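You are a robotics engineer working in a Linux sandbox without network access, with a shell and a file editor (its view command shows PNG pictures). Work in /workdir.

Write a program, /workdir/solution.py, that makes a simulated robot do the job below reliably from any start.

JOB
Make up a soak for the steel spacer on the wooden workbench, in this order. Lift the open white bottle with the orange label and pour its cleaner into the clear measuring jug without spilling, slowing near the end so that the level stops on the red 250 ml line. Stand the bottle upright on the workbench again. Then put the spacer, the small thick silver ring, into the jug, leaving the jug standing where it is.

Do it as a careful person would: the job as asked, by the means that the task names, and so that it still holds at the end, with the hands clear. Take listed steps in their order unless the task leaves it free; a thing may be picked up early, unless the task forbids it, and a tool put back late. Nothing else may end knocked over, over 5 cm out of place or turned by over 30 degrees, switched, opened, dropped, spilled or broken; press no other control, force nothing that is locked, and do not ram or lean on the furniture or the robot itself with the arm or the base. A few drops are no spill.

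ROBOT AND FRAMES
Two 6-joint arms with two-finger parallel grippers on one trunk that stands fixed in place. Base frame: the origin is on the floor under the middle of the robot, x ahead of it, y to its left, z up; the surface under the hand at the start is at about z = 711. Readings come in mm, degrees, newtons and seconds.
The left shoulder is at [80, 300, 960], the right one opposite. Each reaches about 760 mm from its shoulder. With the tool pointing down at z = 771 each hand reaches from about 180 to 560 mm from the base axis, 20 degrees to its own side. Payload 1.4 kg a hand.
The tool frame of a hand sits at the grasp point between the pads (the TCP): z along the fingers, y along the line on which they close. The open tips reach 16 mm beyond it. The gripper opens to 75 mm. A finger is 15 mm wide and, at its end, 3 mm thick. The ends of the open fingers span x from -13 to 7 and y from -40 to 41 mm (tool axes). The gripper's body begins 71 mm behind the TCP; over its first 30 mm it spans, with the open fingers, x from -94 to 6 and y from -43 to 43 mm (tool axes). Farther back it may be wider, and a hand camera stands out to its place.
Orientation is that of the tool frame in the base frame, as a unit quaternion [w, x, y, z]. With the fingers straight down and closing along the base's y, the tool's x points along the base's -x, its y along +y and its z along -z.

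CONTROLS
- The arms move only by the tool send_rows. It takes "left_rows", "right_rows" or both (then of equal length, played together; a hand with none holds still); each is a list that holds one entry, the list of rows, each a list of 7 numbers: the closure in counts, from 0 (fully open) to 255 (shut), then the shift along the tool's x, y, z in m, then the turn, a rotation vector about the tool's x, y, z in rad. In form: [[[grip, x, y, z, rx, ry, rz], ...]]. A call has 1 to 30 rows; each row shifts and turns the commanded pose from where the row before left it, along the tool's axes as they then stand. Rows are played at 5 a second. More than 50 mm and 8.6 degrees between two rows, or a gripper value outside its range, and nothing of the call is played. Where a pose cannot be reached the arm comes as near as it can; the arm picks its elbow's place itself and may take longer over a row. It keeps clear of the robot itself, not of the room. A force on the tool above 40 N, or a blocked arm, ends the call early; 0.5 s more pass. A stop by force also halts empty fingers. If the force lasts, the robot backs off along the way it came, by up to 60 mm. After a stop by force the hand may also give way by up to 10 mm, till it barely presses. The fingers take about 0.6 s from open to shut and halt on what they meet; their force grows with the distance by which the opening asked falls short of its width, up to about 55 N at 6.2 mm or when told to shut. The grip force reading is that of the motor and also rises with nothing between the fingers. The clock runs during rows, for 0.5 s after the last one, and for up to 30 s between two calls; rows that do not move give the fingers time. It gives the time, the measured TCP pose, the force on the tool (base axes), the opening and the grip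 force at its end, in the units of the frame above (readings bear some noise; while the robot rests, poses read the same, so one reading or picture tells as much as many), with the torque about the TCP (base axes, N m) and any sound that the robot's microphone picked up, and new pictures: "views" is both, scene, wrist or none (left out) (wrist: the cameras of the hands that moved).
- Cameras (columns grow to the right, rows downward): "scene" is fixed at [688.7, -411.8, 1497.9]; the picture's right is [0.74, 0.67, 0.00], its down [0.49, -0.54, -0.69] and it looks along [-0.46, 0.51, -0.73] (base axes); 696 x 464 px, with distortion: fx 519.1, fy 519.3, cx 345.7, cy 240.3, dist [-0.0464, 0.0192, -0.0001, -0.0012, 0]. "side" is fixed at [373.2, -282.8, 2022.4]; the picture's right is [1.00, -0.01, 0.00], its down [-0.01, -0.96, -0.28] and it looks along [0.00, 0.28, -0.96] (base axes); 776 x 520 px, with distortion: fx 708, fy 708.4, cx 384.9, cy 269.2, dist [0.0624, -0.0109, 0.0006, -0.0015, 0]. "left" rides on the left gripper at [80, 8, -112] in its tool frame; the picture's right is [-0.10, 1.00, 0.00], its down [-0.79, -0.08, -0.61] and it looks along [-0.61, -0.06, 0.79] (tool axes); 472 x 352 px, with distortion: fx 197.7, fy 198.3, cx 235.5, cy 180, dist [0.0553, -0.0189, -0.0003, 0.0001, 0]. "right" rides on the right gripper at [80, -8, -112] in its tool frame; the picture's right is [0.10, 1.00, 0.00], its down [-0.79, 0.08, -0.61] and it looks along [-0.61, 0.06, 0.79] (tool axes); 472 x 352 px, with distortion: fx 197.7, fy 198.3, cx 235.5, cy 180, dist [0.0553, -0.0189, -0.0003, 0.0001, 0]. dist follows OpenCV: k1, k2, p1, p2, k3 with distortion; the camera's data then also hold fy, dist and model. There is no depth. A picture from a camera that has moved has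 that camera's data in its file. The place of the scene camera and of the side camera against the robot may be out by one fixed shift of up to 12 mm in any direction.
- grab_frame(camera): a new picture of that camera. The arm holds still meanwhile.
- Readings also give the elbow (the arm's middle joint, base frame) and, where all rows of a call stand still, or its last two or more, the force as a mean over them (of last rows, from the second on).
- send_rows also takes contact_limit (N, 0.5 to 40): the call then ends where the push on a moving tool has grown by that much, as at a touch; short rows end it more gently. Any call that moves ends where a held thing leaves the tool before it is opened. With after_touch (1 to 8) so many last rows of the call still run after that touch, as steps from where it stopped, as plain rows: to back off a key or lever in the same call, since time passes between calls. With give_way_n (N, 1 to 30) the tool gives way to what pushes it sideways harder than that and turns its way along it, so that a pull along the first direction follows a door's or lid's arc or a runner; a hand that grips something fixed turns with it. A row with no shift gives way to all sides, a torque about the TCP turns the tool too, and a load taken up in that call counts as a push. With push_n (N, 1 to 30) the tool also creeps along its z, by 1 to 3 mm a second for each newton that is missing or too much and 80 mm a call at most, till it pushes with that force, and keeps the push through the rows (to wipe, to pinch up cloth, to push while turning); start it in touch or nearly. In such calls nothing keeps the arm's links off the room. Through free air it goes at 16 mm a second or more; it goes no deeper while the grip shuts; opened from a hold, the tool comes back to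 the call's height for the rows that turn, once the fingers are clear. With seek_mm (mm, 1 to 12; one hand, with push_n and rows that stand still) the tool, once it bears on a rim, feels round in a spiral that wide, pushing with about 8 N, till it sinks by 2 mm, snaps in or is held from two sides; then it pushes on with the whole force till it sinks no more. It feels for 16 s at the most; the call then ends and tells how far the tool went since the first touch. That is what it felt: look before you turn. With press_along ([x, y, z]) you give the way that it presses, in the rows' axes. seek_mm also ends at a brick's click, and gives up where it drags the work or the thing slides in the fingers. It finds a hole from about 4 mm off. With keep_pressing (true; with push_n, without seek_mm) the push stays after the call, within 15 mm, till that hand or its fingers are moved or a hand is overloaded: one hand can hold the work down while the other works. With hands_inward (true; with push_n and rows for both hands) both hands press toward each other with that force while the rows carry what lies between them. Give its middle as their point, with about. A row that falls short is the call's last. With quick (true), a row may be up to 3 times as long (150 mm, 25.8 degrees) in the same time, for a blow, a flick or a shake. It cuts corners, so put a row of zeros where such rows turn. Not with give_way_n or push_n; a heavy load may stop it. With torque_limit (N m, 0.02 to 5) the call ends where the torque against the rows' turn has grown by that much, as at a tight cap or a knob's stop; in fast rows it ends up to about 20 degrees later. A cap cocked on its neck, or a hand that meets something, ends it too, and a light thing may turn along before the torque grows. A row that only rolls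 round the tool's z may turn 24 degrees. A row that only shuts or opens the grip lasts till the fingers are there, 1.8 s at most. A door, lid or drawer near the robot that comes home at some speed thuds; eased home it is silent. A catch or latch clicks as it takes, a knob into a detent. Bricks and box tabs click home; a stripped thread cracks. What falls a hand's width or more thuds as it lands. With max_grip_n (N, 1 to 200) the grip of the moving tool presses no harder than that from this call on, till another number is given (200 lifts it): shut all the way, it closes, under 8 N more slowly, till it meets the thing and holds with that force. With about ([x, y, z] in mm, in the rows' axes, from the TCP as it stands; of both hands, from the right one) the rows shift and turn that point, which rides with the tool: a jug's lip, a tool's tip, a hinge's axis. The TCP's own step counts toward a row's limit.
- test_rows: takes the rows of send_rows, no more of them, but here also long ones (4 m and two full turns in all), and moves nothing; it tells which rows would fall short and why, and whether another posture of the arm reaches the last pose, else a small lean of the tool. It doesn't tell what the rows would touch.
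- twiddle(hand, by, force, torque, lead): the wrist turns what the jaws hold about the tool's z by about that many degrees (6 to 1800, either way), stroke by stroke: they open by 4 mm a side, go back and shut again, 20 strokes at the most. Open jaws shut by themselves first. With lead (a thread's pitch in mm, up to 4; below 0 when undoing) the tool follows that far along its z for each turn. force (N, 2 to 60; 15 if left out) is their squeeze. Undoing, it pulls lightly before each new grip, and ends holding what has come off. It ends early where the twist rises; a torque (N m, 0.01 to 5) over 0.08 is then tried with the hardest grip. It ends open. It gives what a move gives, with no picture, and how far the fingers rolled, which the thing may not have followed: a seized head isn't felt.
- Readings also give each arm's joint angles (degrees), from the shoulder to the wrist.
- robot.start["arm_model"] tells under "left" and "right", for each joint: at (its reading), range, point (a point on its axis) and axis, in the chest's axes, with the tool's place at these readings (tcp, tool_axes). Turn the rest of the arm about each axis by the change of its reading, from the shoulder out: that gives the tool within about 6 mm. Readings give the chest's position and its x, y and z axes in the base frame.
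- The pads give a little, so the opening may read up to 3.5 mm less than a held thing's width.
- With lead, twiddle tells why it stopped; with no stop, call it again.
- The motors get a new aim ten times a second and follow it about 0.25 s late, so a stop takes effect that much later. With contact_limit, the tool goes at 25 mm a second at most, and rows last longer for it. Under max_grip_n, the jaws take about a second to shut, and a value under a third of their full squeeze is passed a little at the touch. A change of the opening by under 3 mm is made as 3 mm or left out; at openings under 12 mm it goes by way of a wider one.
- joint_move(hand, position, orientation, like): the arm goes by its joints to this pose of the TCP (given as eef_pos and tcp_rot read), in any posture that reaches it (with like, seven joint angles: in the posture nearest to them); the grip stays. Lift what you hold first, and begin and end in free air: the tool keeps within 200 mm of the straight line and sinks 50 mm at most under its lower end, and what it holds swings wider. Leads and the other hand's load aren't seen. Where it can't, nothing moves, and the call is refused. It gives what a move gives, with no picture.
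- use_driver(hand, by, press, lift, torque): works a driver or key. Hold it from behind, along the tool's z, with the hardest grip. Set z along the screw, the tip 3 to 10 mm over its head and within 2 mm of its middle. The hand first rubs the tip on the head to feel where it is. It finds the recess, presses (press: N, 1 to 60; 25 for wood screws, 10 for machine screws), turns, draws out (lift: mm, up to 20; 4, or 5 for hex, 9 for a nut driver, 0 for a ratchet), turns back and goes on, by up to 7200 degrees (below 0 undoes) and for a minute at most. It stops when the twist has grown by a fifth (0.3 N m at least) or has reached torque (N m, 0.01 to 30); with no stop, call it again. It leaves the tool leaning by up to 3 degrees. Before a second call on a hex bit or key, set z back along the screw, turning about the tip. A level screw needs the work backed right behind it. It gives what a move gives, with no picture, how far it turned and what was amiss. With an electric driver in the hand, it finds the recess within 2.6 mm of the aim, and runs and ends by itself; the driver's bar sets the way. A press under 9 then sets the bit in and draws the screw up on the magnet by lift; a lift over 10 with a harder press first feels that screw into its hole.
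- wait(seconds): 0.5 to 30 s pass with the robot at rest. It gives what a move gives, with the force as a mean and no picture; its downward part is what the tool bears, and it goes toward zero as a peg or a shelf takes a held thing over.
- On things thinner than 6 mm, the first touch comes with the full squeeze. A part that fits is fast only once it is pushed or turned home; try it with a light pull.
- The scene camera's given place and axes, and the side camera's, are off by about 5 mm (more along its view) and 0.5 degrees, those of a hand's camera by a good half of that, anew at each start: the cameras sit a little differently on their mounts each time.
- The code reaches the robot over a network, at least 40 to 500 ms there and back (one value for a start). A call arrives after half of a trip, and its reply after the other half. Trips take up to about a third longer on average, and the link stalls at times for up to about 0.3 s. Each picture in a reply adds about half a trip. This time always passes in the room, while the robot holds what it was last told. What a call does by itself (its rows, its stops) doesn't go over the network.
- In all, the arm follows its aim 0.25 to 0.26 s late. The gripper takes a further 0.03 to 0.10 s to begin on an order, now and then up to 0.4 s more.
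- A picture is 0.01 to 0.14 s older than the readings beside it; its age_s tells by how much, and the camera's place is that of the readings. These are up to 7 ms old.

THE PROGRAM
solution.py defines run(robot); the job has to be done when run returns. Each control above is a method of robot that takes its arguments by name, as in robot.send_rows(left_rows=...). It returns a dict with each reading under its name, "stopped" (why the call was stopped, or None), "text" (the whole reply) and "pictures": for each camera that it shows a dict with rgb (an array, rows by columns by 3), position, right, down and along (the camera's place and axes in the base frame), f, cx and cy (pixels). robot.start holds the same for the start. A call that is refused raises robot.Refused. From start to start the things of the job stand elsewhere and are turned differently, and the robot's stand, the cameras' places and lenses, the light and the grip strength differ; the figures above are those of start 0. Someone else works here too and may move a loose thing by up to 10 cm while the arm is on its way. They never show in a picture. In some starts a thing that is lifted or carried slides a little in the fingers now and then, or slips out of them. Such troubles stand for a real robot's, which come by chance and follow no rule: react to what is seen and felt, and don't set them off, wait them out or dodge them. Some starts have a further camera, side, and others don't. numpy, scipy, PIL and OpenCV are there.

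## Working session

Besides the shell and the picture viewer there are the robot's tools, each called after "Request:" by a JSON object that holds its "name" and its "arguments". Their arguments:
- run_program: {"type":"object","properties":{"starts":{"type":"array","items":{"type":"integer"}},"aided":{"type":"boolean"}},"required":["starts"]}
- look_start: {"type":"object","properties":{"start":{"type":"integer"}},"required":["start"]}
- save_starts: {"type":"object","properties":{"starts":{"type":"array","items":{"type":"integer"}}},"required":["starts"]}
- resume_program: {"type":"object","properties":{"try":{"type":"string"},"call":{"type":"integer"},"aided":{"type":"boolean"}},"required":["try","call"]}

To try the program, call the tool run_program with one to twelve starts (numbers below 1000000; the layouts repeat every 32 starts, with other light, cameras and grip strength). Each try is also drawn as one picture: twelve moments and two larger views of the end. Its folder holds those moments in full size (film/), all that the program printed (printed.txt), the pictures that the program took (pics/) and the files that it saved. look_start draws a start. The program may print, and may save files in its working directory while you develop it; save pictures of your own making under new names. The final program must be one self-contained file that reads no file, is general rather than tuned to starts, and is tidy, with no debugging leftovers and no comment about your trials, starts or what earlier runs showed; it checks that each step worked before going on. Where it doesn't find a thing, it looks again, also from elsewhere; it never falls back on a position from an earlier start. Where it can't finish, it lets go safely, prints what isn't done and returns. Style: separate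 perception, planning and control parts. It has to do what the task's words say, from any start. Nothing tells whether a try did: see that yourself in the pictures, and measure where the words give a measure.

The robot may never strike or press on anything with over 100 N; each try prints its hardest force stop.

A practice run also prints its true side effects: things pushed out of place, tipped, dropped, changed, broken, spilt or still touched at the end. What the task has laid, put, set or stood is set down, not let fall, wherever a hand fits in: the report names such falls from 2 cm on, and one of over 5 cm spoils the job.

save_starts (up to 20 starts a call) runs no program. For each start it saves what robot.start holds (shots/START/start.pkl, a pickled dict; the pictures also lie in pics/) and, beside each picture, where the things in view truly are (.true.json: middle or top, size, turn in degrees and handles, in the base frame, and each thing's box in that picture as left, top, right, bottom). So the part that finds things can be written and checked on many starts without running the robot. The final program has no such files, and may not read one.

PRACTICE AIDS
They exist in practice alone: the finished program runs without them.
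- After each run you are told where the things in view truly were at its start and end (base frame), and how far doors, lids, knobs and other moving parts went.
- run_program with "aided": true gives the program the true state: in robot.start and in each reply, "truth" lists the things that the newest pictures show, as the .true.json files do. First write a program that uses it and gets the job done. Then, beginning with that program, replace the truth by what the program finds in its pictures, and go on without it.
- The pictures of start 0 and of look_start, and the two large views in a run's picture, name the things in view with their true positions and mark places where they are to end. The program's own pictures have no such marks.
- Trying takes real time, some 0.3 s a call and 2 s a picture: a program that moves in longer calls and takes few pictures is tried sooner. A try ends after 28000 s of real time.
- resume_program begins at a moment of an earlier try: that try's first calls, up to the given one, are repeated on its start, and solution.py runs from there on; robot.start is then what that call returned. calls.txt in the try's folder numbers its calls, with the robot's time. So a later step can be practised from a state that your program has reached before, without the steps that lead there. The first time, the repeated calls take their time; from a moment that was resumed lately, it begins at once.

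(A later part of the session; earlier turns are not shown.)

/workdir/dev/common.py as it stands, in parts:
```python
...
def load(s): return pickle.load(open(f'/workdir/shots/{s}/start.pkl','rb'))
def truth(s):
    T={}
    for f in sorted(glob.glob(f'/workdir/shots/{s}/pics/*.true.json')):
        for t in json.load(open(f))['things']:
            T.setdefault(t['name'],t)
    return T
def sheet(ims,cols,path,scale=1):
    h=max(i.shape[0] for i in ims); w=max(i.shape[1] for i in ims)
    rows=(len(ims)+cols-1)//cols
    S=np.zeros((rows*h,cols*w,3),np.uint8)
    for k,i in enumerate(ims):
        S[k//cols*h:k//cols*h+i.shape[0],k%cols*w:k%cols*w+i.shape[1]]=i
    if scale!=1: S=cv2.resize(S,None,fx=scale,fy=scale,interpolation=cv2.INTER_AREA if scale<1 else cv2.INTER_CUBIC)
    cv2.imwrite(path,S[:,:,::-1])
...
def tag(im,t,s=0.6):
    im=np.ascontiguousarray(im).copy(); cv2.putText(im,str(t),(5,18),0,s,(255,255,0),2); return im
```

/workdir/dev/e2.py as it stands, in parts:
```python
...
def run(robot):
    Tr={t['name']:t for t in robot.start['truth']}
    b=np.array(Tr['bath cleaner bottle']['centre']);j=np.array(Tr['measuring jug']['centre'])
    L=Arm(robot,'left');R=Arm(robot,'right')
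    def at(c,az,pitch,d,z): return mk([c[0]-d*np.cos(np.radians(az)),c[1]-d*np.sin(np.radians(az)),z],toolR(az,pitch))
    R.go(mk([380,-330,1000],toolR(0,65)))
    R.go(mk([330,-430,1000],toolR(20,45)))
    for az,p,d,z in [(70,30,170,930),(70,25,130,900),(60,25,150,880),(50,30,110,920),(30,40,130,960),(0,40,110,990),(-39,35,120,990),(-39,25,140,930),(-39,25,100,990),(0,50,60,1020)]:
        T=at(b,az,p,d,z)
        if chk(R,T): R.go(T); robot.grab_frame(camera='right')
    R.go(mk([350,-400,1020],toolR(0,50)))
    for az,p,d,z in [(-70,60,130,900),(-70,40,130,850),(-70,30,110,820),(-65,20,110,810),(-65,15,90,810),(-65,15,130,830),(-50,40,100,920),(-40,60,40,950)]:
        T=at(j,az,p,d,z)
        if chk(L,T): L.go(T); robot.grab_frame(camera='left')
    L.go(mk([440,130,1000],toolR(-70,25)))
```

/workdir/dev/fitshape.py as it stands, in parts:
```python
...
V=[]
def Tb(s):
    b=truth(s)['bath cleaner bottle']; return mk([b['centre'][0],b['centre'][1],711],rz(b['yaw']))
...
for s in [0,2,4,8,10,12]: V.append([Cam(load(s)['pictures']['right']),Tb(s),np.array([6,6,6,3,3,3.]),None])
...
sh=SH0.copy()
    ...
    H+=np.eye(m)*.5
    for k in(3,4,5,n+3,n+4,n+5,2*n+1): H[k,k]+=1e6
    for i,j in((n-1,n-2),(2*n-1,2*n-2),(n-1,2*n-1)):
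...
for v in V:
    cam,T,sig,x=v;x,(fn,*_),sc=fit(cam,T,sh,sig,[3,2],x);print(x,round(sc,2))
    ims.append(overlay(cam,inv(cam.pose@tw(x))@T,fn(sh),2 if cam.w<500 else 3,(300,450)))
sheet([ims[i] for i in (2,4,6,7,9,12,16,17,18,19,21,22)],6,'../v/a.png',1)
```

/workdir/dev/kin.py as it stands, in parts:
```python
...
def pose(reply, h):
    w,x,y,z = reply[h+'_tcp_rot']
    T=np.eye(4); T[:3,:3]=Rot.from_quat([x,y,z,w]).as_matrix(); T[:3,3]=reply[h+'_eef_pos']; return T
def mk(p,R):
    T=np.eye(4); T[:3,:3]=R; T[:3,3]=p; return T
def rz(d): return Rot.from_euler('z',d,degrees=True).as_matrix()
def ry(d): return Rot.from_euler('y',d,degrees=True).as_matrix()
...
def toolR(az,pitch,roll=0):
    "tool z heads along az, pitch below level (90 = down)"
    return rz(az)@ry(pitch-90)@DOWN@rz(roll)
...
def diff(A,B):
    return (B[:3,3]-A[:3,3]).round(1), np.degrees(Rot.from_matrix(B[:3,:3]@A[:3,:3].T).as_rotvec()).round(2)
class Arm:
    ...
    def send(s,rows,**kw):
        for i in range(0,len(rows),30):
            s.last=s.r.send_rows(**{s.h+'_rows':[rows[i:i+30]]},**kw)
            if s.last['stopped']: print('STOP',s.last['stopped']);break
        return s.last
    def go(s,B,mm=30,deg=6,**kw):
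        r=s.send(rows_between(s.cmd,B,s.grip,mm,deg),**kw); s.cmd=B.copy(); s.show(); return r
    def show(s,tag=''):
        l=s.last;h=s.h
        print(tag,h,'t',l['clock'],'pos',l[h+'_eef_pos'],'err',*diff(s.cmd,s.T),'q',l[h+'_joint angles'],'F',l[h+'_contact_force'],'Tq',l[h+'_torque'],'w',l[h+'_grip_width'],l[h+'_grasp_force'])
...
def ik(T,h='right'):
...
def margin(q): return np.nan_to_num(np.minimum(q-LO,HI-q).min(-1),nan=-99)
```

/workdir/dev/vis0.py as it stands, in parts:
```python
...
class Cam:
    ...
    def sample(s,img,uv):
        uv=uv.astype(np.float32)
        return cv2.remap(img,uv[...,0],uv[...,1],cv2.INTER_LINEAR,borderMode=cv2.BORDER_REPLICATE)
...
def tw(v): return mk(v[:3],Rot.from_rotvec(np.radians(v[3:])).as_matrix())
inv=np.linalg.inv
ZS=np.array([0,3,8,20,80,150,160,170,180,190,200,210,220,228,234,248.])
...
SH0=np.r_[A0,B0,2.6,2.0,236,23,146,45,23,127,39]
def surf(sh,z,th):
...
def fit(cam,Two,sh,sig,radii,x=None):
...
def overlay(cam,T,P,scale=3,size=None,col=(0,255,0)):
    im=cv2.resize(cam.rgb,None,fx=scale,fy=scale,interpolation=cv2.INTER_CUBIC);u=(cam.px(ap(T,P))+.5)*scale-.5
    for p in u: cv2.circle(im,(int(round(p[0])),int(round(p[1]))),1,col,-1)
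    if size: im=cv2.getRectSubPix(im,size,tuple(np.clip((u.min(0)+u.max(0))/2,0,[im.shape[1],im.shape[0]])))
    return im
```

View /workdir/v/a.png

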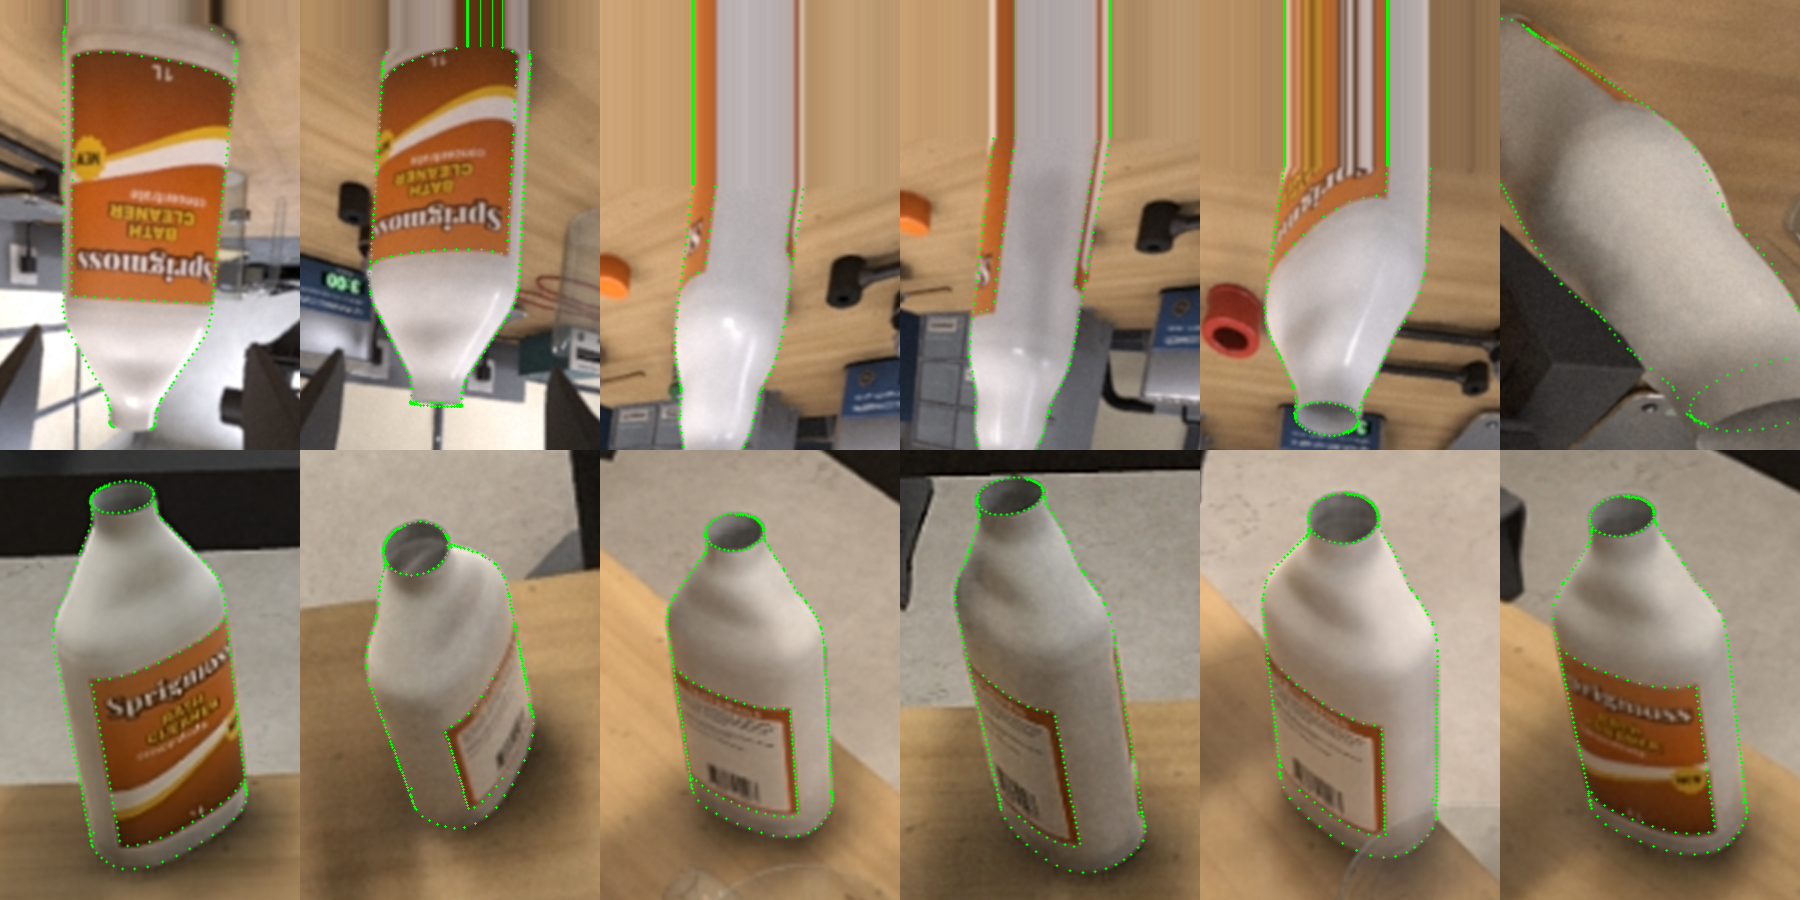

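```bash
cd /workdir/dev; cat > calib.py <<'E'
from common import *; from vis0 import *
from scipy.optimize import least_squares
def truecam(s,c,verbose=False):
    cam=Cam(load(s)['pictures'][c]);th=np.linspace(0,2*np.pi,48);items=[]
    for t in json.load(open(f'../shots/{s}/pics/000_{c}.true.json'))['things']:
        if t['name'] in('lid','red bar bush','thick steel spacer','grease tub lid') and 'box' in t:
            b=np.array(t['box'],float)
            if b[0]<2 or b[1]<2 or b[2]>cam.w-3 or b[3]>cam.h-3: continue
            r=t['size'][0]/2;items.append((np.concatenate([np.stack([t['centre'][0]+r*np.cos(th),t['centre'][1]+r*np.sin(th),z+0*th],1) for z in t['foot_top_z']]),b))
    sig=np.array([8,8,8,.5,.5,.5]) if c in('scene','side') else np.array([5,5,5,3,3,3.])
    def res(x):
        o=[]
        for P,b in items:
            u=cam.px(ap(inv(cam.pose@tw(x)),P));o+=list(np.r_[u.min(0),u.max(0)]-b)
        return np.r_[np.array(o)/.7,x/sig]
    r=least_squares(res,np.zeros(6),loss='soft_l1')
    if verbose: print(s,c,len(items),r.x.round(1),(r.fun[:-6]*.7).round(1)[:12])
    return cam,r.x,len(items),np.abs(r.fun[:-6]).max() if items else 9
if __name__=='__main__':
    np.set_printoptions(linewidth=200,suppress=True)
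    for s in range(1,12): truecam(s,'scene',True)
    for s in range(1,8): truecam(s,'side',True)
    for s in range(1,8): truecam(s,'right',True)
E
python3 calib.py
```

```text
1 scene 2 [ 3.9 -2.6  3.4  0.2  0.2  0.2] [ 0.2  1.1 -0.2 -0.8 -0.5 -0.7  0.6  0.5]
2 scene 3 [ 2.7 -1.8  4.8  0.1 -0.3 -0. ] [ 0.2 -0.3 -0.8  0.4 -0.2 -0.7  0.   0.1  0.  -0.2  0.8  0.5]
3 scene 5 [-10.   -0.8   3.   -0.   -0.2  -0.1] [ 0.1 -0.4 -0.6  0.1 -0.  -0.2  0.1  0.4 -0.3 -0.8  0.3  0.4]
4 scene 2 [ 4.   4.1 -2.8 -0.3  0.4  0.4] [ 0.2 -0.2 -0.2  0.4 -0.  -0.8  0.   0.6]
5 scene 4 [ 0.9  0.7  7.3 -0.5 -0.3 -0.5] [ 0.1  0.4 -0.1 -0.1 -0.1 -0.8  1.   0.1  0.1 -0.1  0.1  0. ]
6 scene 4 [  0.1   6.  -11.1  -0.2   0.3   0.3] [-0.1 -0.1 -0.   0.2 -0.3 -0.4  1.   0.3 -0.4 -0.5  1.   0.2]
7 scene 4 [-0.7  1.3 -0.5  0.  -0.2 -0.1] [ 0.2  0.2 -0.3 -0.1 -1.3 -2.1  0.5  0.4 -0.1 -1.  -0.1  0.4]
8 scene 3 [-0.3 -3.8 10.9  0.1  0.2  0.2] [ 0.1  0.5  0.2 -0.3 -5.9 -3.8  0.9  0.5  0.3  0.  -0.4  0.1]
9 scene 5 [ 4.1  3.4 -6.6 -0.4  0.1  0.1] [ 0.5 -0.2 -0.4  0.5 -0.7  0.  -0.1 -0.1  0.3 -0.9 -0.   0.4]
10 scene 5 [ 0.8 -5.8 -3.   0.7  0.2  0. ] [ 0.2  0.  -0.2  0.1 -0.7 -0.4  0.6  0.1 -0.6 -0.5 -0.4  0.8]
11 scene 4 [ 5.7 -2.8 -8.2  0.2  0.3  0.1] [ 0.3 -0.1 -0.3  0.1 -0.5 -0.5  0.5  0.1 -0.4 -0.5  0.2  0.7]
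1 side 1 [-3.8 -2.6  1.3  0.2 -0.3 -0.1] [ 0.2 -0.1 -0.2  0. ]
2 side 2 [-1.8 -0.8  0.3  0.1 -0.1 -0. ] [ 0.7  0.3 -0.7 -0.4  0.2 -0.  -0.2  0.1]
3 side 2 [ 1.9  0.8 -5.  -0.1  0.2  0.8] [ 0.2 -0.3  0.1  0.3 -3.   0.3  0.5 -0.2]
4 side 1 [ 2.3  0.3  0.7 -0.   0.2  0. ] [ 0.4  0.2 -0.4 -0.2]
5 side 4 [ 0.7  2.6 -6.5 -0.1  0.3  0.3] [ 0.8  0.  -0.6 -0.2 -0.  -0.6  0.6  0.4 -0.2 -0.2  0.  -0.1]
6 side 4 [  4.1  -2.2 -11.    0.3   0.5   0.1] [-0.1  0.2  0.2 -0.4 -0.9 -0.3  0.2  0.4 -0.1 -0.3  0.3 -0.1]
7 side 4 [ 3.3 -0.8 -1.1  0.2  0.2 -0.2] [ 0.8 -0.1 -0.8  0.  -0.1 -5.9  0.9 -0.2 -2.6  0.5 -0.2  8.5]
1 right 3 [-0.   2.7  0.5 -0.  -0.6 -3.3] [-0.3 -0.1  0.4  0.9 -0.2 -0.1  0.1  0.   0.4 -0.8 -0.3  0.2]
2 right 3 [-1.2  1.9 -4.9 -0.5  1.2 -0.4] [-0.6 -0.3  0.5  2.4 -0.6 -0.6  0.1  0.8  0.2 -0.6  0.3 -0.1]
3 right 3 [-1.3  2.8 -2.9  0.8  1.3 -0.9] [-0.3  0.1  0.4  0.7  0.4 -0.6 -0.2  0.5 -6.1 -0.4  1.  -0.2]
4 right 3 [-0.7  2.3  0.1 -0.  -0.2 -2.5] [-0.7  0.2  0.8  0.2 -0.3 -0.1  0.  -0.   0.1 -0.8  0.1  0.2]
5 right 1 [ 0.2 -1.3 -4.2 -0.  -0.2  1.8] [-1.7 -1.7 13.1  1.2]
6 right 1 [ 0.5  0.5  1.1  0.3  1.9 -0.5] [ 0.   0.5 -0.  -0.4]
7 right 4 [ 4.  -4.5 -0.6 -0.4 -1.9  1.9] [ 0.   0.3  0.3  1.1  0.2 -0.7 -0.  -0.2 -7.1 -0.3  0.6 -0.1]
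```

```bash
cd /workdir/dev; python3 - <<'E'
s=open('vis0.py').read()
s=s.replace("ZS=np.array([0,3,8,20,80,150,160,170,180,190,200,210,220,228,234,248.])","ZS=np.array([0,3,8,20,80,154,164,174,184,194,204,214,222,228,234,248.])")
s=s.replace("A0=np.array([44,48,50,50,50,50,50,47,41,35,29.5,23,18,17,16.5,16.5]);B0=np.array([25,29,31,31,31,31,31,29,25.5,23.5,22,21,18,17,16.5,16.5])","A0=np.array([44,48,50,50,50,50,48.2,43.3,37.2,31.3,25.2,19,16.5,16.5,16.5,16.5]);B0=np.array([25,29,31,31,31,31,30.3,27.3,24.1,22.9,22.2,19.6,16.5,16.5,16.5,16.5])")
s=s.replace("2.6,2.0,236,23,146,45,23,127,39]","2.6,2.0,233,20,144.5,45,20,126,39]")
open('vis0.py','w').write(s)
s=open('fitshape.py').read()
s=s.replace("for s in [1,2,3,4,7,12,13,15,17,20,21,24,29]: V.append([Cam(load(s)['pictures']['scene']),Tb(s),np.array([7,7,7,.5,.5,.5]),None])",
"""from calib import truecam
for s in [1,2,3,4,6,7,9,10,11,12,13,14,15,17,20,21,24,29,30,31]:
    cam,x,k,_=truecam(s,'scene');cam.pose=cam.pose@tw(x);V.append([cam,Tb(s),np.array([1,1,3,.05,.05,.1]),None])""")
s=s.replace("for k in(3,4,5,n+3,n+4,n+5,2*n+1)","for k in(4,n+4,2*n+1)").replace("print(x,round(sc,2))","print(x,round(sc,2),end='; ')")
s=s.replace("(2,4,6,7,9,12,16,17,18,19,21,22)],6,'../v/a.png',1)","(2,4,12,16,18,19,21,25)],8,'../v/a.png',0.9)")
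open('fitshape.py','w').write(s)
E
python3 fitshape.py
```

```text
[[  0.    3.    8.   20.   80.  154.  164.  174.  184.  194.  204.  214.  222.  228.  234.  248. ]
 [ 47.3  48.5  50.6  49.9  50.   50.1  48.3  43.6  37.6  31.6  25.4  19.3  16.8  16.5  16.5  16.5]
 [ 27.8  29.8  30.5  30.   31.   31.   30.2  27.5  24.   22.9  22.3  19.   16.9  16.8  16.5  16.5]] [2.55, 2.0, 233.36, 23.04, 145.13, 44.87, 24.38, 126.97, 39.68]
[ 0.6 -2.9  7.6 -1.1 -1.   1.2] 0.46; [ 0.3 -2.9  5.9 -0.9 -1.   1.4] 0.41; [-1.5 -4.8 10.6 -0.8  0.   1.9] 0.51; [ 1.5 -2.1  4.2  1.  -0.3  1.6] 0.36; [ 1.9 -5.4  7.   1.7  0.1  1.2] 0.59; [-5.  -4.1  7.8  2.7  1.  -1.5] 0.49; [-1.8 -4.7 11.5  0.6 -0.  -3.3] 0.39; [ 3.  -5.6 12.2  0.3 -0.7 -4.1] 0.44; [-0.7 -6.4  8.9  0.6  0.3 -3.1] 0.31; [-2.1 -2.7  7.8  2.7  0.9 -1.5] 0.45; [ 1.6 -4.4 -2.9 -1.4 -0.5 -1.8] 0.42; [-1.7 -0.4 -3.  -0.8  1.   0.1] 0.49; [-3.2  3.3 -1.7  0.7  0.1 -1.4] 0.43; [ 6.5 -0.5  3.   0.9 -0.7  1.2] 0.52; [-1.3  0.1 -4.  -0.8 -2.7  1.5] 0.27; [ 0.8 -5.4  3.4 -0.3 -1.1 -0.3] 0.39; [ 0.4  1.1  2.9 -0.   0.  -0.1] 0.67; [ 0.1  0.6  1.6 -0.  -0.  -0. ] 0.56; [ 0.5  0.6 -2.4 -0.   0.  -0. ] 0.56; [ 0.7  0.6  0.5 -0.   0.  -0. ] 0.53; [ 0.3  0.8  0.8 -0.   0.   0. ] 0.6; [ 0.2  0.5 -0.8 -0.   0.  -0. ] 0.46; [-0.   0.5 -0.5 -0.  -0.  -0. ] 0.46; [ 0.3  0.4  2.6 -0.   0.   0. ] 0.58; [ 0.3  0.7 -1.5 -0.   0.  -0. ] 0.52; [ 0.4  0.8  0.5 -0.   0.  -0. ] 0.51; [ 0.6  0.9 -0.9 -0.   0.   0. ] 0.57; [ 0.   0.8 -0.3 -0.  -0.  -0. ] 0.61; [ 0.4  0.9 -0.5 -0.   0.  -0. ] 0.54; [ 0.5  0.8  0.4 -0.   0.   0. ] 0.45; [ 0.4  0.8  0.6 -0.   0.  -0. ] 0.52; [ 0.6  0.4 -1.1 -0.   0.   0. ] 0.61; [ 1.   1.   0.5 -0.   0.   0. ] 0.52; [ 0.8  0.8 -1.  -0.   0.  -0. ] 0.41; [ 0.3  0.5 -1.3 -0.   0.  -0. ] 0.53; [ 0.4  0.3 -0.4 -0.   0.   0. ] 0.61; 
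```

View /workdir/v/a.png

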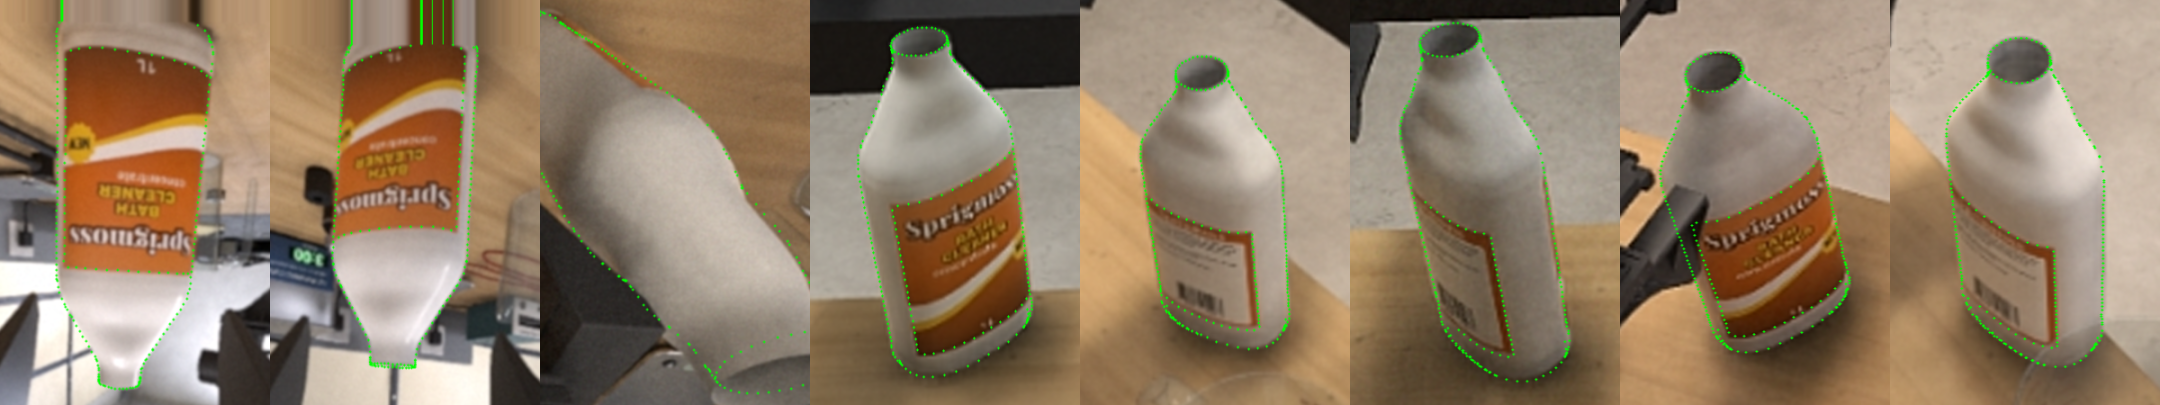

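```bash
cd /workdir/dev; cat > jugavg.py <<'E'
from common import *; from vis0 import *; from calib import truecam
def Tj(s):
    j=truth(s)['measuring jug'];y=np.radians(j['yaw']); return mk([j['centre'][0]-15*np.cos(y),j['centre'][1]-15*np.sin(y),711],rz(j['yaw']))
if __name__=='__main__':
  g=np.arange(-110,110,.5);X,Y=np.meshgrid(g,g);out={}
  for s in range(32):
    for c in('scene','side'):
        cam,x,k,e=truecam(s,c)
        if k<2: continue
        T=inv(cam.pose@tw(x))@Tj(s)
        gx=cv2.Sobel(cam.log,cv2.CV_32F,1,0);gy=cv2.Sobel(cam.log,cv2.CV_32F,0,1);m=np.minimum(np.sqrt((gx**2+gy**2).sum(-1)),.6)
        sat=cam.log[...,0]-cam.log[...,2]
        for name,P in(('top',np.stack([X,Y,145+0*X],-1)),('bot',np.stack([X,Y,2+0*X],-1)),('vert',np.stack([X,0*X,75-Y],-1))):
            u=cam.px(ap(T,P))-.4
            if name=='vert' and c=='side': continue
            out.setdefault((name,'edge'),[]).append(cam.sample(m,u))
            if c=='side' or name=='vert': out.setdefault((name,'sat'),[]).append(cam.sample(sat,u))
        if c=='scene':
            e=inv(T)[:3,3];a=np.arctan2(e[1],e[0])+np.pi/2
            u=cam.px(ap(T,np.stack([X*np.cos(a),X*np.sin(a),75-Y],-1)))-.4
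            out.setdefault(('face','edge'),[]).append(cam.sample(m,u));out.setdefault(('face','sat'),[]).append(cam.sample(sat,u))
  ims=[]
  for k in sorted(out,key=lambda k:(k[1],k[0])):
    a=np.median(out[k],0) if k[1]=='sat' else np.mean(out[k],0);lo,hi=np.percentile(a,[1,99.8]);im=np.repeat(np.clip((a-lo)/(hi-lo)*255,0,255).astype(np.uint8)[...,None],3,2)
    for v in range(20,440,40): im[v,:6]=im[:6,v]=(255,0,0)
    ims.append(tag(im,k))
  sheet(ims,4,'../v/a.png')
  for k in(('top','edge'),('bot','edge'),('top','sat'),('bot','sat')):
    a=np.mean(out[k],0);r=np.hypot(X,Y);m=abs(X)<abs(Y);print(k,[(rr,round(float(a[m&(abs(r-rr)<.5)].mean()),2)) for rr in range(40,66,2)])
E
python3 jugavg.py
```

```text
('top', 'edge') [(40, 0.19), (42, 0.2), (44, 0.2), (46, 0.2), (48, 0.21), (50, 0.21), (52, 0.22), (54, 0.27), (56, 0.38), (58, 0.48), (60, 0.49), (62, 0.4), (64, 0.28)]
('bot', 'edge') [(40, 0.23), (42, 0.28), (44, 0.33), (46, 0.39), (48, 0.49), (50, 0.52), (52, 0.45), (54, 0.3), (56, 0.24), (58, 0.22), (60, 0.21), (62, 0.21), (64, 0.21)]
('top', 'sat') [(40, 0.44), (42, 0.45), (44, 0.45), (46, 0.46), (48, 0.46), (50, 0.46), (52, 0.46), (54, 0.45), (56, 0.44), (58, 0.42), (60, 0.44), (62, 0.48), (64, 0.51)]
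('bot', 'sat') [(40, 0.41), (42, 0.41), (44, 0.41), (46, 0.4), (48, 0.42), (50, 0.45), (52, 0.48), (54, 0.49), (56, 0.5), (58, 0.5), (60, 0.5), (62, 0.51), (64, 0.51)]
```

View /workdir/v/a.png

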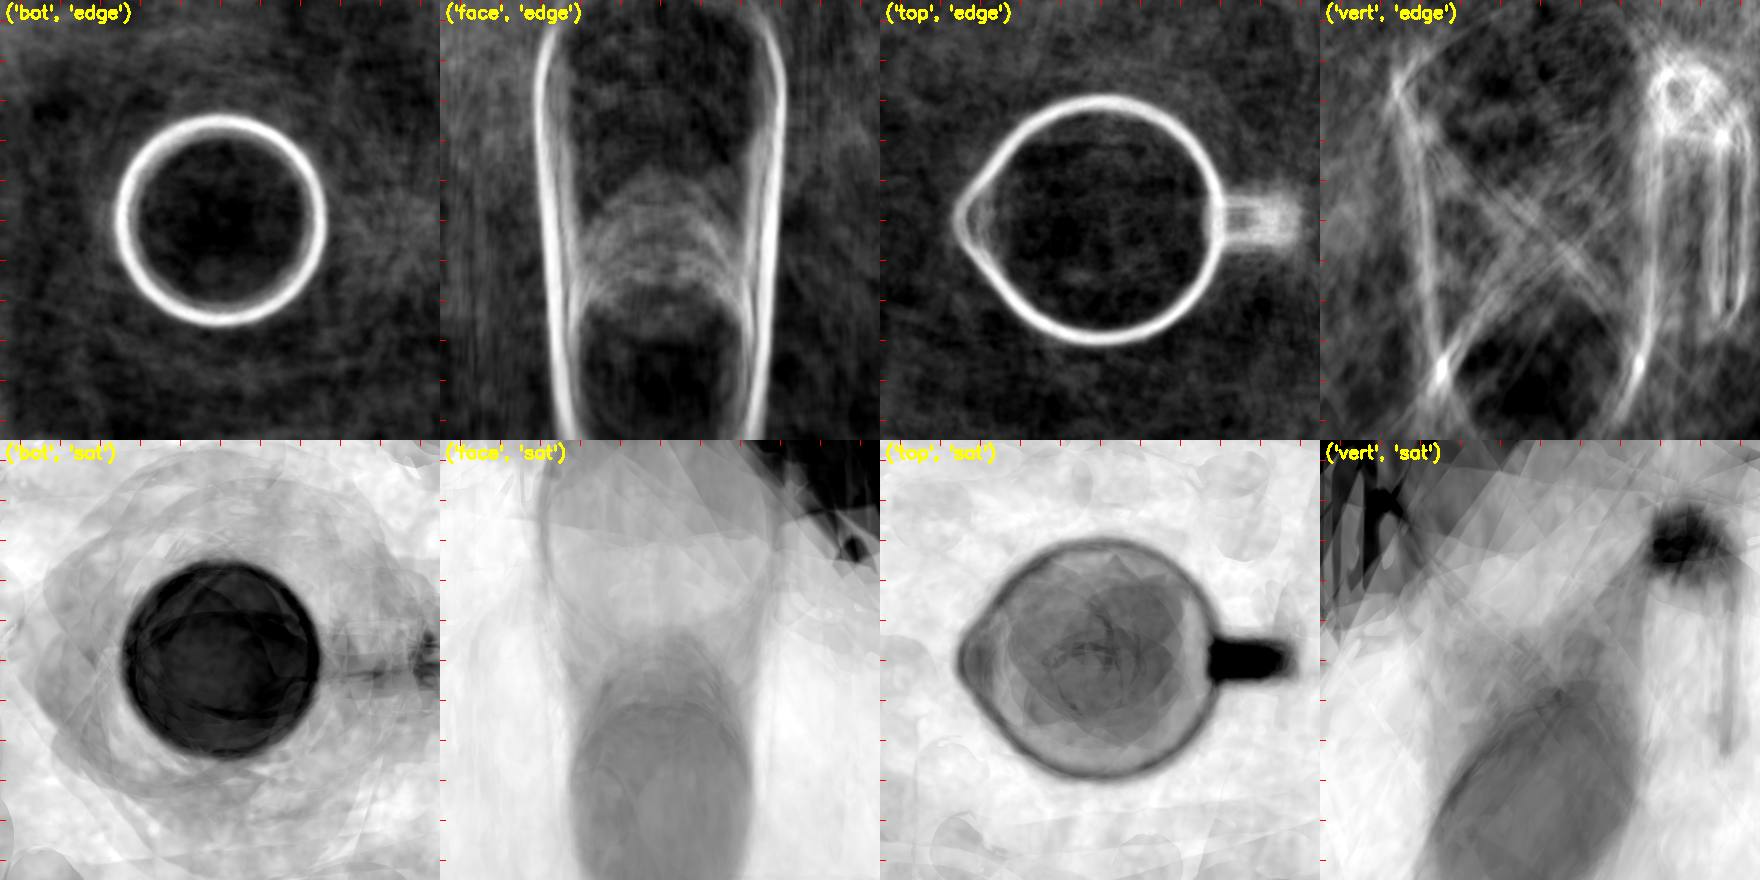

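```bash
cd /workdir/dev; cat > reach.py <<'E'
from kin import *
import sys
np.set_printoptions(precision=0,suppress=True,linewidth=200)
inv=np.linalg.inv
def pourT(j,beta,sig,th,zl,G,back=15):
    R=rz(beta)@ry(th)@rz(-sig);lip=np.array([16.5*np.cos(np.radians(sig)),16.5*np.sin(np.radians(sig)),233.5])
    p=np.array([j[0]-back*np.cos(np.radians(beta)),j[1]-back*np.sin(np.radians(beta)),zl])
    return mk(p-R@lip,R)@G
if __name__=='__main__':
  for ph,h in((25,125),(35,140),(45,150)):
    G=mk([-5,0,h],toolR(0,ph));print('pitch',ph)
    for b in [(335,-280),(335,-180),(380,-300),(380,-230),(380,-140),(440,-300),(440,-220),(440,-150),(490,-230),(490,-80)]:
        ok=[az for az in range(-120,121,5) if min(margin(ik(mk([b[0],b[1],711+dz],rz(az))@mk([-k,0,0],np.eye(3))@G)) for k,dz in((0,0),(40,0),(80,20),(0,40)))>0]
        runs=np.split(ok,np.nonzero(np.diff(ok)>5)[0]+1) if ok else []
        print('  ',b,[(int(r[0]),int(r[-1])) for r in runs],end='')
    print()
    for j in [(390,57),(410,-58),(420,120),(450,0),(520,-60),(530,90)]:
      o=f'  jug {j} '
      for sig in(0,45,90,-45,-90):
        m=[(min(margin(ik(pourT(j,be,sig,th,zl,G))) for th,zl in((0,990),(25,970),(50,915),(75,890),(98,880))),be) for be in range(-180,180,10)]
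        ok=[be for v,be in m if v>0];o+=f'| s{sig}: '+(f'{ok[0]}..{ok[-1]} best {max(m)[1]} ({max(m)[0]:.0f})' if ok else '-')
      print(o)
E
python3 reach.py
```

```text
pitch 25
   (335, -280) [(-40, -35), (40, 50)]   (335, -180) [(-25, -10), (60, 75)]   (380, -300) [(-55, -30), (30, 55)]   (380, -230) [(-45, -20), (45, 70)]   (380, -140) [(-35, 0), (55, 85)]   (440, -300) [(-60, -20), (20, 60)]   (440, -220) [(-50, -5), (30, 75)]   (440, -150) [(-45, 10), (30, 85)]   (490, -230) [(-60, 75)]   (490, -80) [(-45, 95)]
  jug (390, 57) | s0: -| s45: 90..150 best 120 (34)| s90: -160..-150 best -150 (5)| s-45: -50..10 best -20 (31)| s-90: -110..-100 best -110 (4)
  jug (410, -58) | s0: -40..110 best -40 (2)| s45: 70..140 best 110 (31)| s90: -| s-45: -70..0 best -40 (31)| s-90: -
  jug (420, 120) | s0: -| s45: 100..150 best 120 (34)| s90: -180..170 best -160 (16)| s-45: -50..0 best -20 (33)| s-90: -100..-60 best -100 (15)
  jug (450, 0) | s0: -| s45: 80..140 best 110 (34)| s90: -180..-160 best -160 (6)| s-45: -60..0 best -30 (31)| s-90: -120..-110 best -120 (5)
  jug (520, -60) | s0: -| s45: 70..130 best 100 (34)| s90: -180..170 best -180 (9)| s-45: -70..-20 best -40 (32)| s-90: -130..-100 best -130 (11)
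  jug (530, 90) | s0: -| s45: 100..140 best 110 (34)| s90: -180..170 best -180 (15)| s-45: -60..-20 best -30 (33)| s-90: -100..-10 best -100 (15)
pitch 35
   (335, -280) [(-50, -25), (35, 60)]   (335, -180) [(-35, 0), (45, 85)]   (380, -300) [(-65, -20), (20, 65)]   (380, -230) [(-50, -5), (30, 75)]   (380, -140) [(-40, 95)]   (440, -300) [(-70, 70)]   (440, -220) [(-60, 80)]   (440, -150) [(-50, 95)]   (490, -230) [(-65, 80)]   (490, -80) [(-45, 100)]
  jug (390, 57) | s0: -| s45: 100..150 best 130 (26)| s90: -| s-45: -60..-10 best -30 (26)| s-90: -
  jug (410, -58) | s0: 110..110 best 110 (0)| s45: 80..140 best 110 (24)| s90: -| s-45: -70..-10 best -50 (25)| s-90: -
  jug (420, 120) | s0: -| s45: 110..150 best 130 (28)| s90: -180..170 best -160 (9)| s-45: -50..-10 best -30 (28)| s-90: -100..-60 best -100 (8)
  jug (450, 0) | s0: -| s45: 90..140 best 120 (27)| s90: -| s-45: -70..-20 best -40 (26)| s-90: -
  jug (520, -60) | s0: -| s45: 80..130 best 110 (26)| s90: -180..-180 best -180 (2)| s-45: -80..-30 best -50 (27)| s-90: -130..-120 best -130 (4)
  jug (530, 90) | s0: -| s45: 110..130 best 120 (28)| s90: 110..170 best 170 (14)| s-45: -50..-30 best -40 (29)| s-90: -90..-30 best -90 (14)
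pitch 45
   (335, -280) [(-60, 70)]   (335, -180) [(-45, 90)]   (380, -300) [(-70, 70)]   (380, -230) [(-60, 85)]   (380, -140) [(-50, 100)]   (440, -300) [(-75, 75)]   (440, -220) [(-65, 90)]   (440, -150) [(-55, 100)]   (490, -230) [(-70, 90)]   (490, -80) [(-45, 100)]
  jug (390, 57) | s0: -| s45: 110..150 best 130 (18)| s90: -| s-45: -60..-20 best -40 (21)| s-90: -
  jug (410, -58) | s0: -| s45: 90..140 best 120 (19)| s90: -| s-45: -70..-30 best -50 (19)| s-90: -
  jug (420, 120) | s0: -| s45: 120..150 best 140 (18)| s90: -180..170 best -170 (3)| s-45: -50..-20 best -40 (20)| s-90: -90..-40 best -90 (3)
  jug (450, 0) | s0: -| s45: 100..140 best 120 (18)| s90: -| s-45: -70..-30 best -50 (22)| s-90: -
  jug (520, -60) | s0: -| s45: 90..130 best 110 (19)| s90: -| s-45: -80..-40 best -60 (22)| s-90: -
  jug (530, 90) | s0: -| s45: 120..120 best 120 (18)| s90: 120..160 best 160 (13)| s-45: -40..-40 best -40 (18)| s-90: -80..-40 best -80 (13)
```

```bash
cd /workdir/dev; cat > mk.sh <<'E'
#!/bin/bash
# build solution.py from dev parts
cat "$@" | grep -v '^from kin import\|^from vis0 import\|^from common import' > /workdir/solution.py
E
chmod +x mk.sh
cat > e3.py <<'E'
np.set_printoptions(precision=1,suppress=True,linewidth=200)
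SH=np.r_[[46.5,48.5,50,50,50,50,48.3,43.6,37.6,31.6,25.4,19.3,16.8,16.5,16.5,16.5],[27.5,29.8,31,31,31,31,30.2,27.5,24,22.9,22.3,19,16.9,16.5,16.5,16.5],2.55,2,233.5,22.5,145,44.9,24,127,39.7]
def pourT(j,beta,sig,th,zl,G,back=15):
    R=rz(beta)@ry(th)@rz(-sig);lip=np.array([16.5*np.cos(np.radians(sig)),16.5*np.sin(np.radians(sig)),233.5])
    p=np.array([j[0]-back*np.cos(np.radians(beta)),j[1]-back*np.sin(np.radians(beta)),zl])
    return mk(p-R@lip,R)@G
def sh3(x,y,z): return mk([x,y,z],np.eye(3))
def run(robot):
    Tr={t['name']:t for t in robot.start['truth']}
    b=Tr['bath cleaner bottle'];j=Tr['measuring jug'];y=np.radians(j['yaw']);j=np.array(j['centre'][:2])-15*np.array([np.cos(y),np.sin(y)])
    Tb=mk([b['centre'][0],b['centre'][1],711],rz(b['yaw']));az=(b['yaw']+90)%180-90;Tg=mk(Tb[:3,3],rz(az))
    G=mk([-4,0,133],toolR(0,28))
    L=Arm(robot,'left');R=Arm(robot,'right');n=[0];X=[None]
    def see():
        cam=Cam(robot.grab_frame(camera='right')['pictures']['right']);sig=np.array([6,6,6,3,3,3.])
        if X[0] is None: x,f,sc=max((fit(cam,Tb,SH,sig,[20,14,10,6,4,3,2],np.r_[0,0,0,a,b,0]*sig) for a in(-1.,0,1) for b in(-1.,0,1)),key=lambda r:r[2])
        else: x,f,sc=fit(cam,Tb,SH,sig,[20,14,10,6,4,3,2],X[0])
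        X[0]=x;true=cam.pose@tw(x)@inv(cam.pose)@R.T
        print('see',x,round(sc,2),'true-read',*diff(R.T,true),'in bottle',*diff(G,inv(Tg)@true))
        n[0]+=1;cv2.imwrite(f'fit{n[0]}.png',overlay(cam,inv(cam.pose@tw(x))@Tb,f[0](SH),2)[::-1,::-1,::-1]);return true
    p=R.cmd[:3,3]
    R.go(mk([p[0],p[1],990],toolR(0,70)));R.go(mk([330,-400,1020],toolR(30,45)))
    R.go(Tg@sh3(-100,0,110)@G);R.go(Tg@sh3(-100,0,30)@G)
    for k,dz in((85,20),(70,5),(35,0),(0,0),(0,0)):
        true=see();R.go(R.cmd@inv(true)@Tg@sh3(-k,0,dz)@G,mm=10)
    see()
    R.grip=255;R.send([[255,0,0,0,0,0,0]]*5,max_grip_n=200);R.show('grip');print([ (t['centre'],t['yaw'],t['tilt']) for t in robot.grab_frame(camera='side')['truth'] if 'bottle' in t['name']])
    see()
    R.go(sh3(0,0,40)@R.cmd,mm=8);R.last=robot.wait(seconds=1);R.show('wait')
    print([t for t in robot.grab_frame(camera='scene')['truth'] if 'bottle' in t['name']])
    a=np.radians(-65);L.go(mk([j[0]-150*np.cos(a),j[1]-150*np.sin(a),900],toolR(-65,40)));L.go(mk([j[0]-140*np.cos(a),j[1]-140*np.sin(a),830],toolR(-65,30)))
    R.go(sh3(0,0,20)@R.cmd,mm=10)
    for th,zl,back in((0,1010,110),(15,1000,85),(30,975,55),(45,940,25)):
        R.go(pourT(j,110,50,th,zl,G,back),mm=10,deg=2)
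        robot.grab_frame(camera='left');print([ (t['centre'],t['yaw'],t['tilt']) for t in robot.grab_frame(camera='scene')['truth'] if 'bottle' in t['name']],(R.T@inv(G))[:3,3]+(R.T@inv(G))[:3,2]*124)
    for th in range(48,92,3):
        R.go(pourT(j,110,50,th,np.interp(th,[45,60,75,90],[940,915,900,890]),G,20),mm=10,deg=1)
        r=robot.grab_frame(camera='left');im=r['pictures']['left']['rgb'].astype(int);blue=((im[:150,150:320,2]-im[:150,150:320,0])>30).sum()
        print(th,'read tilt',np.degrees(np.arccos((R.T@inv(G))[2,2])).round(1),'blue',blue,[t for t in r['truth'] if 'bottle' in t['name'] or 'jug' in t['name']])
        if th==48: b0=blue
        if blue>b0+600: break
    for i in range(5):
        print(robot.wait(seconds=1)['text'][:20]);robot.grab_frame(camera='left')
    for c in('scene','side','right'): robot.grab_frame(camera=c)
E
./mk.sh kin.py vis0.py e3.py
```

```text
(no output)
```

Request:
{"name": "run_program", "arguments": {"starts": [26], "aided": true}}

```text
start 26: the program ran to its end; ended at 64 s after 79 calls; force stops 0; side effects: cleaner tipped; cleaner is still touched; picture: runs/005_start26/film.png
truly, at the start (base frame, mm): bath cleaner bottle middle [377.0, -252.0, 835.0], turned 51.0 degrees; measuring jug middle [433.0, -42.0, 783.0], turned -111.0 degrees; wooden workbench top [660.0, -137.0, 711.0], turned -90.0 degrees; thick steel spacer middle [468.0, 196.0, 720.0], turned -156.0 degrees; red bar bush middle [610.0, -310.0, 733.0], turned -90.0 degrees; lid middle [500.0, -430.0, 723.0], turned -90.0 degrees; red bar bush middle [620.0, -400.0, 733.0], turned -90.0 degrees; short end link nut middle [665.0, -160.0, 759.0], turned 90.0 degrees; long end link middle [600.0, -106.0, 742.0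], turned -90.0 degrees; red test probe middle [600.0, 453.0, 722.0], turned 90.0 degrees; short end link middle [665.0, -84.0, 742.0], turned 90.0 degrees; grease tub lid middle [730.0, -480.0, 760.0], turned -90.0 degrees; two-core probe lead middle [668.0, 293.0, 714.0]; grease tub middle [730.0, -480.0, 736.0], turned -90.0 degrees; parts bath run key middle [789.0, -228.0, 741.0], slid to -0.0 (shut 0.0, open 2.0); long end link nut middle [600.0, -5.0, 759.0], turned -90.0 degrees
truly, at the end (base frame, mm): bath cleaner bottle middle [466.0, -143.0, 879.0], turned 25.0 degrees; measuring jug middle [430.0, -24.0, 783.0], turned -109.0 degrees; wooden workbench top [660.0, -137.0, 711.0], turned -90.0 degrees; thick steel spacer middle [468.0, 196.0, 720.0], turned -156.0 degrees; long end link middle [600.0, -106.0, 742.0], turned -90.0 degrees; long end link nut middle [600.0, -5.0, 759.0], turned -90.0 degrees; short end link nut middle [665.0, -160.0, 759.0], turned 90.0 degrees; short end link middle [665.0, -84.0, 742.0], turned 90.0 degrees; red bar bush middle [610.0, -310.0, 733.0], turned -90.0 degrees; lid middle [500.0, -430.0, 723.0], turned -90.0 degrees; red bar bush middle [620.0, -400.0, 733.0], turned -90.0 degrees; two-core probe lead middle [668.0, 293.0, 714.0]; parts bath run key middle [789.0, -228.0, 741.0], slid to -0.0 (shut 0.0, open 2.0); parts scale tare button middle [764.0, 65.0, 730.0], slid to -0.0 (shut 0.0, open 2.0); parts bath lid middle [870.0, -180.0, 871.0], turned -90.0 degrees; red test probe middle [600.0, 453.0, 722.0], turned 90.0 degrees
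truly, parts that move: parts bath run key slides from 0 (shut) to 2 (open) mm: -0 at the start, -0 to -0 on the way, -0 at the end; test supply power key slides from 0 (shut) to 2 (open) mm: -0 at the start, -0 to -0 on the way, -0 at the end; vice jaw slides from 0 (shut) to 80 (open) mm: 0 at the start, 0 to 0 on the way, 0 at the end; vice screw bar turns from 0 (shut) to 200 (open) degrees: 0 at the start, 0 to 0 on the way, 0 at the end; parts scale tare button slides from 0 (shut) to 2 (open) mm: -0 at the start, -0 to -0 on the way, -0 at the end
lt': 76, 'foot_top_z': [780.0, 951.0]}, {'name': 'measuring jug', 'centre': [430.0, -25.0, 783.0], 'size': [173.0, 120.0, 145.0], 'yaw': -109.0, 'tilt': 0, 'foot_top_z': [711.0, 856.0], 'handles': [[404.0, -101.0, 791.0]]}]
 right t 51.4 pos [459.6, -146.4, 868.3] err [-17.7  -2.5 -30.8] [0.9 7.  1.5] q [36.7, 22.1, 0.0, 121.4, 2.2, 118.8, -66.8] F [-2.1, -2.5, -3.5] Tq [0.28, 0.24, -0.01] w 59.2 55.0
81 read tilt 77.8 blue 2 [{'name': 'bath cleaner bottle', 'centre': [462.0, -145.0, 868.0], 'size': [100.0, 62.0, 248.0], 'yaw': 33.0, 'tilt': 79, 'foot_top_z': [789.0, 948.0]}, {'name': 'measuring jug', 'centre': [430.0, -24.0, 783.0], 'size': [173.0, 120.0, 145.0], 'yaw': -109.0, 'tilt': 0, 'foot_top_z': [711.0, 856.0], 'handles': [[404.0, -101.0, 791.0]]}]
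 right t 52.8 pos [460.6, -145.8, 871.9] err [-16.6  -2.2 -30.6] [0.7 6.8 1.8] q [37.5, 22.7, 0.0, 121.2, 1.7, 121.5, -68.6] F [-2.3, -2.7, -3.4] Tq [0.24, 0.26, -0.02] w 59.2 54.7
84 read tilt 80.9 blue 30 [{'name': 'bath cleaner bottle', 'centre': [464.0, -144.0, 872.0], 'size': [100.0, 62.0, 248.0], 'yaw': 31.0, 'tilt': 82, 'foot_top_z': [799.0, 945.0]}, {'name': 'measuring jug', 'centre': [430.0, -24.0, 783.0], 'size': [173.0, 120.0, 145.0], 'yaw': -109.0, 'tilt': 0, 'foot_top_z': [711.0, 856.0], 'handles': [[404.0, -101.0, 791.0]]}]
 right t 54.1 pos [461.0, -146.0, 874.9] err [-16.   -2.9 -30.9] [0.7 6.6 1.4] q [38.4, 23.4, 0.0, 120.8, 1.5, 124.5, -69.8] F [-4.7, -5.6, -2.4] Tq [0.32, 0.29, 0.02] w 59.2 54.3
87 read tilt 84.0 blue 4 [{'name': 'bath cleaner bottle', 'centre': [464.0, -145.0, 875.0], 'size': [100.0, 62.0, 248.0], 'yaw': 27.0, 'tilt': 86, 'foot_top_z': [809.0, 942.0]}, {'name': 'measuring jug', 'centre': [430.0, -24.0, 783.0], 'size': [173.0, 120.0, 145.0], 'yaw': -109.0, 'tilt': 0, 'foot_top_z': [711.0, 856.0], 'handles': [[404.0, -101.0, 791.0]]}]
 right t 55.3 pos [462.3, -145.2, 878.6] err [-14.4  -2.9 -30.5] [0.7 6.6 1.7] q [39.0, 23.9, 0.0, 120.7, 0.8, 126.9, -71.8] F [-1.8, -2.0, -4.8] Tq [0.26, 0.17, 0.02] w 59.2 54.7
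90 read tilt 87.0 blue 3 [{'name': 'bath cleaner bottle', 'centre': [465.0, -144.0, 879.0], 'size': [100.0, 62.0, 248.0], 'yaw': 25.0, 'tilt': 88, 'foot_top_z': [819.0, 939.0]}, {'name': 'measuring jug', 'centre': [430.0, -24.0, 783.0], 'size': [173.0, 120.0, 145.0], 'yaw': -109.0, 'tilt': 0, 'foot_top_z': [711.0, 856.0], 'handles': [[404.0, -101.0, 791.0]]}]
clock: 56.9
left_eef
clock: 58.6
left_eef
clock: 60.2
left_eef
clock: 61.8
left_eef
clock: 63.4
left_eef
```

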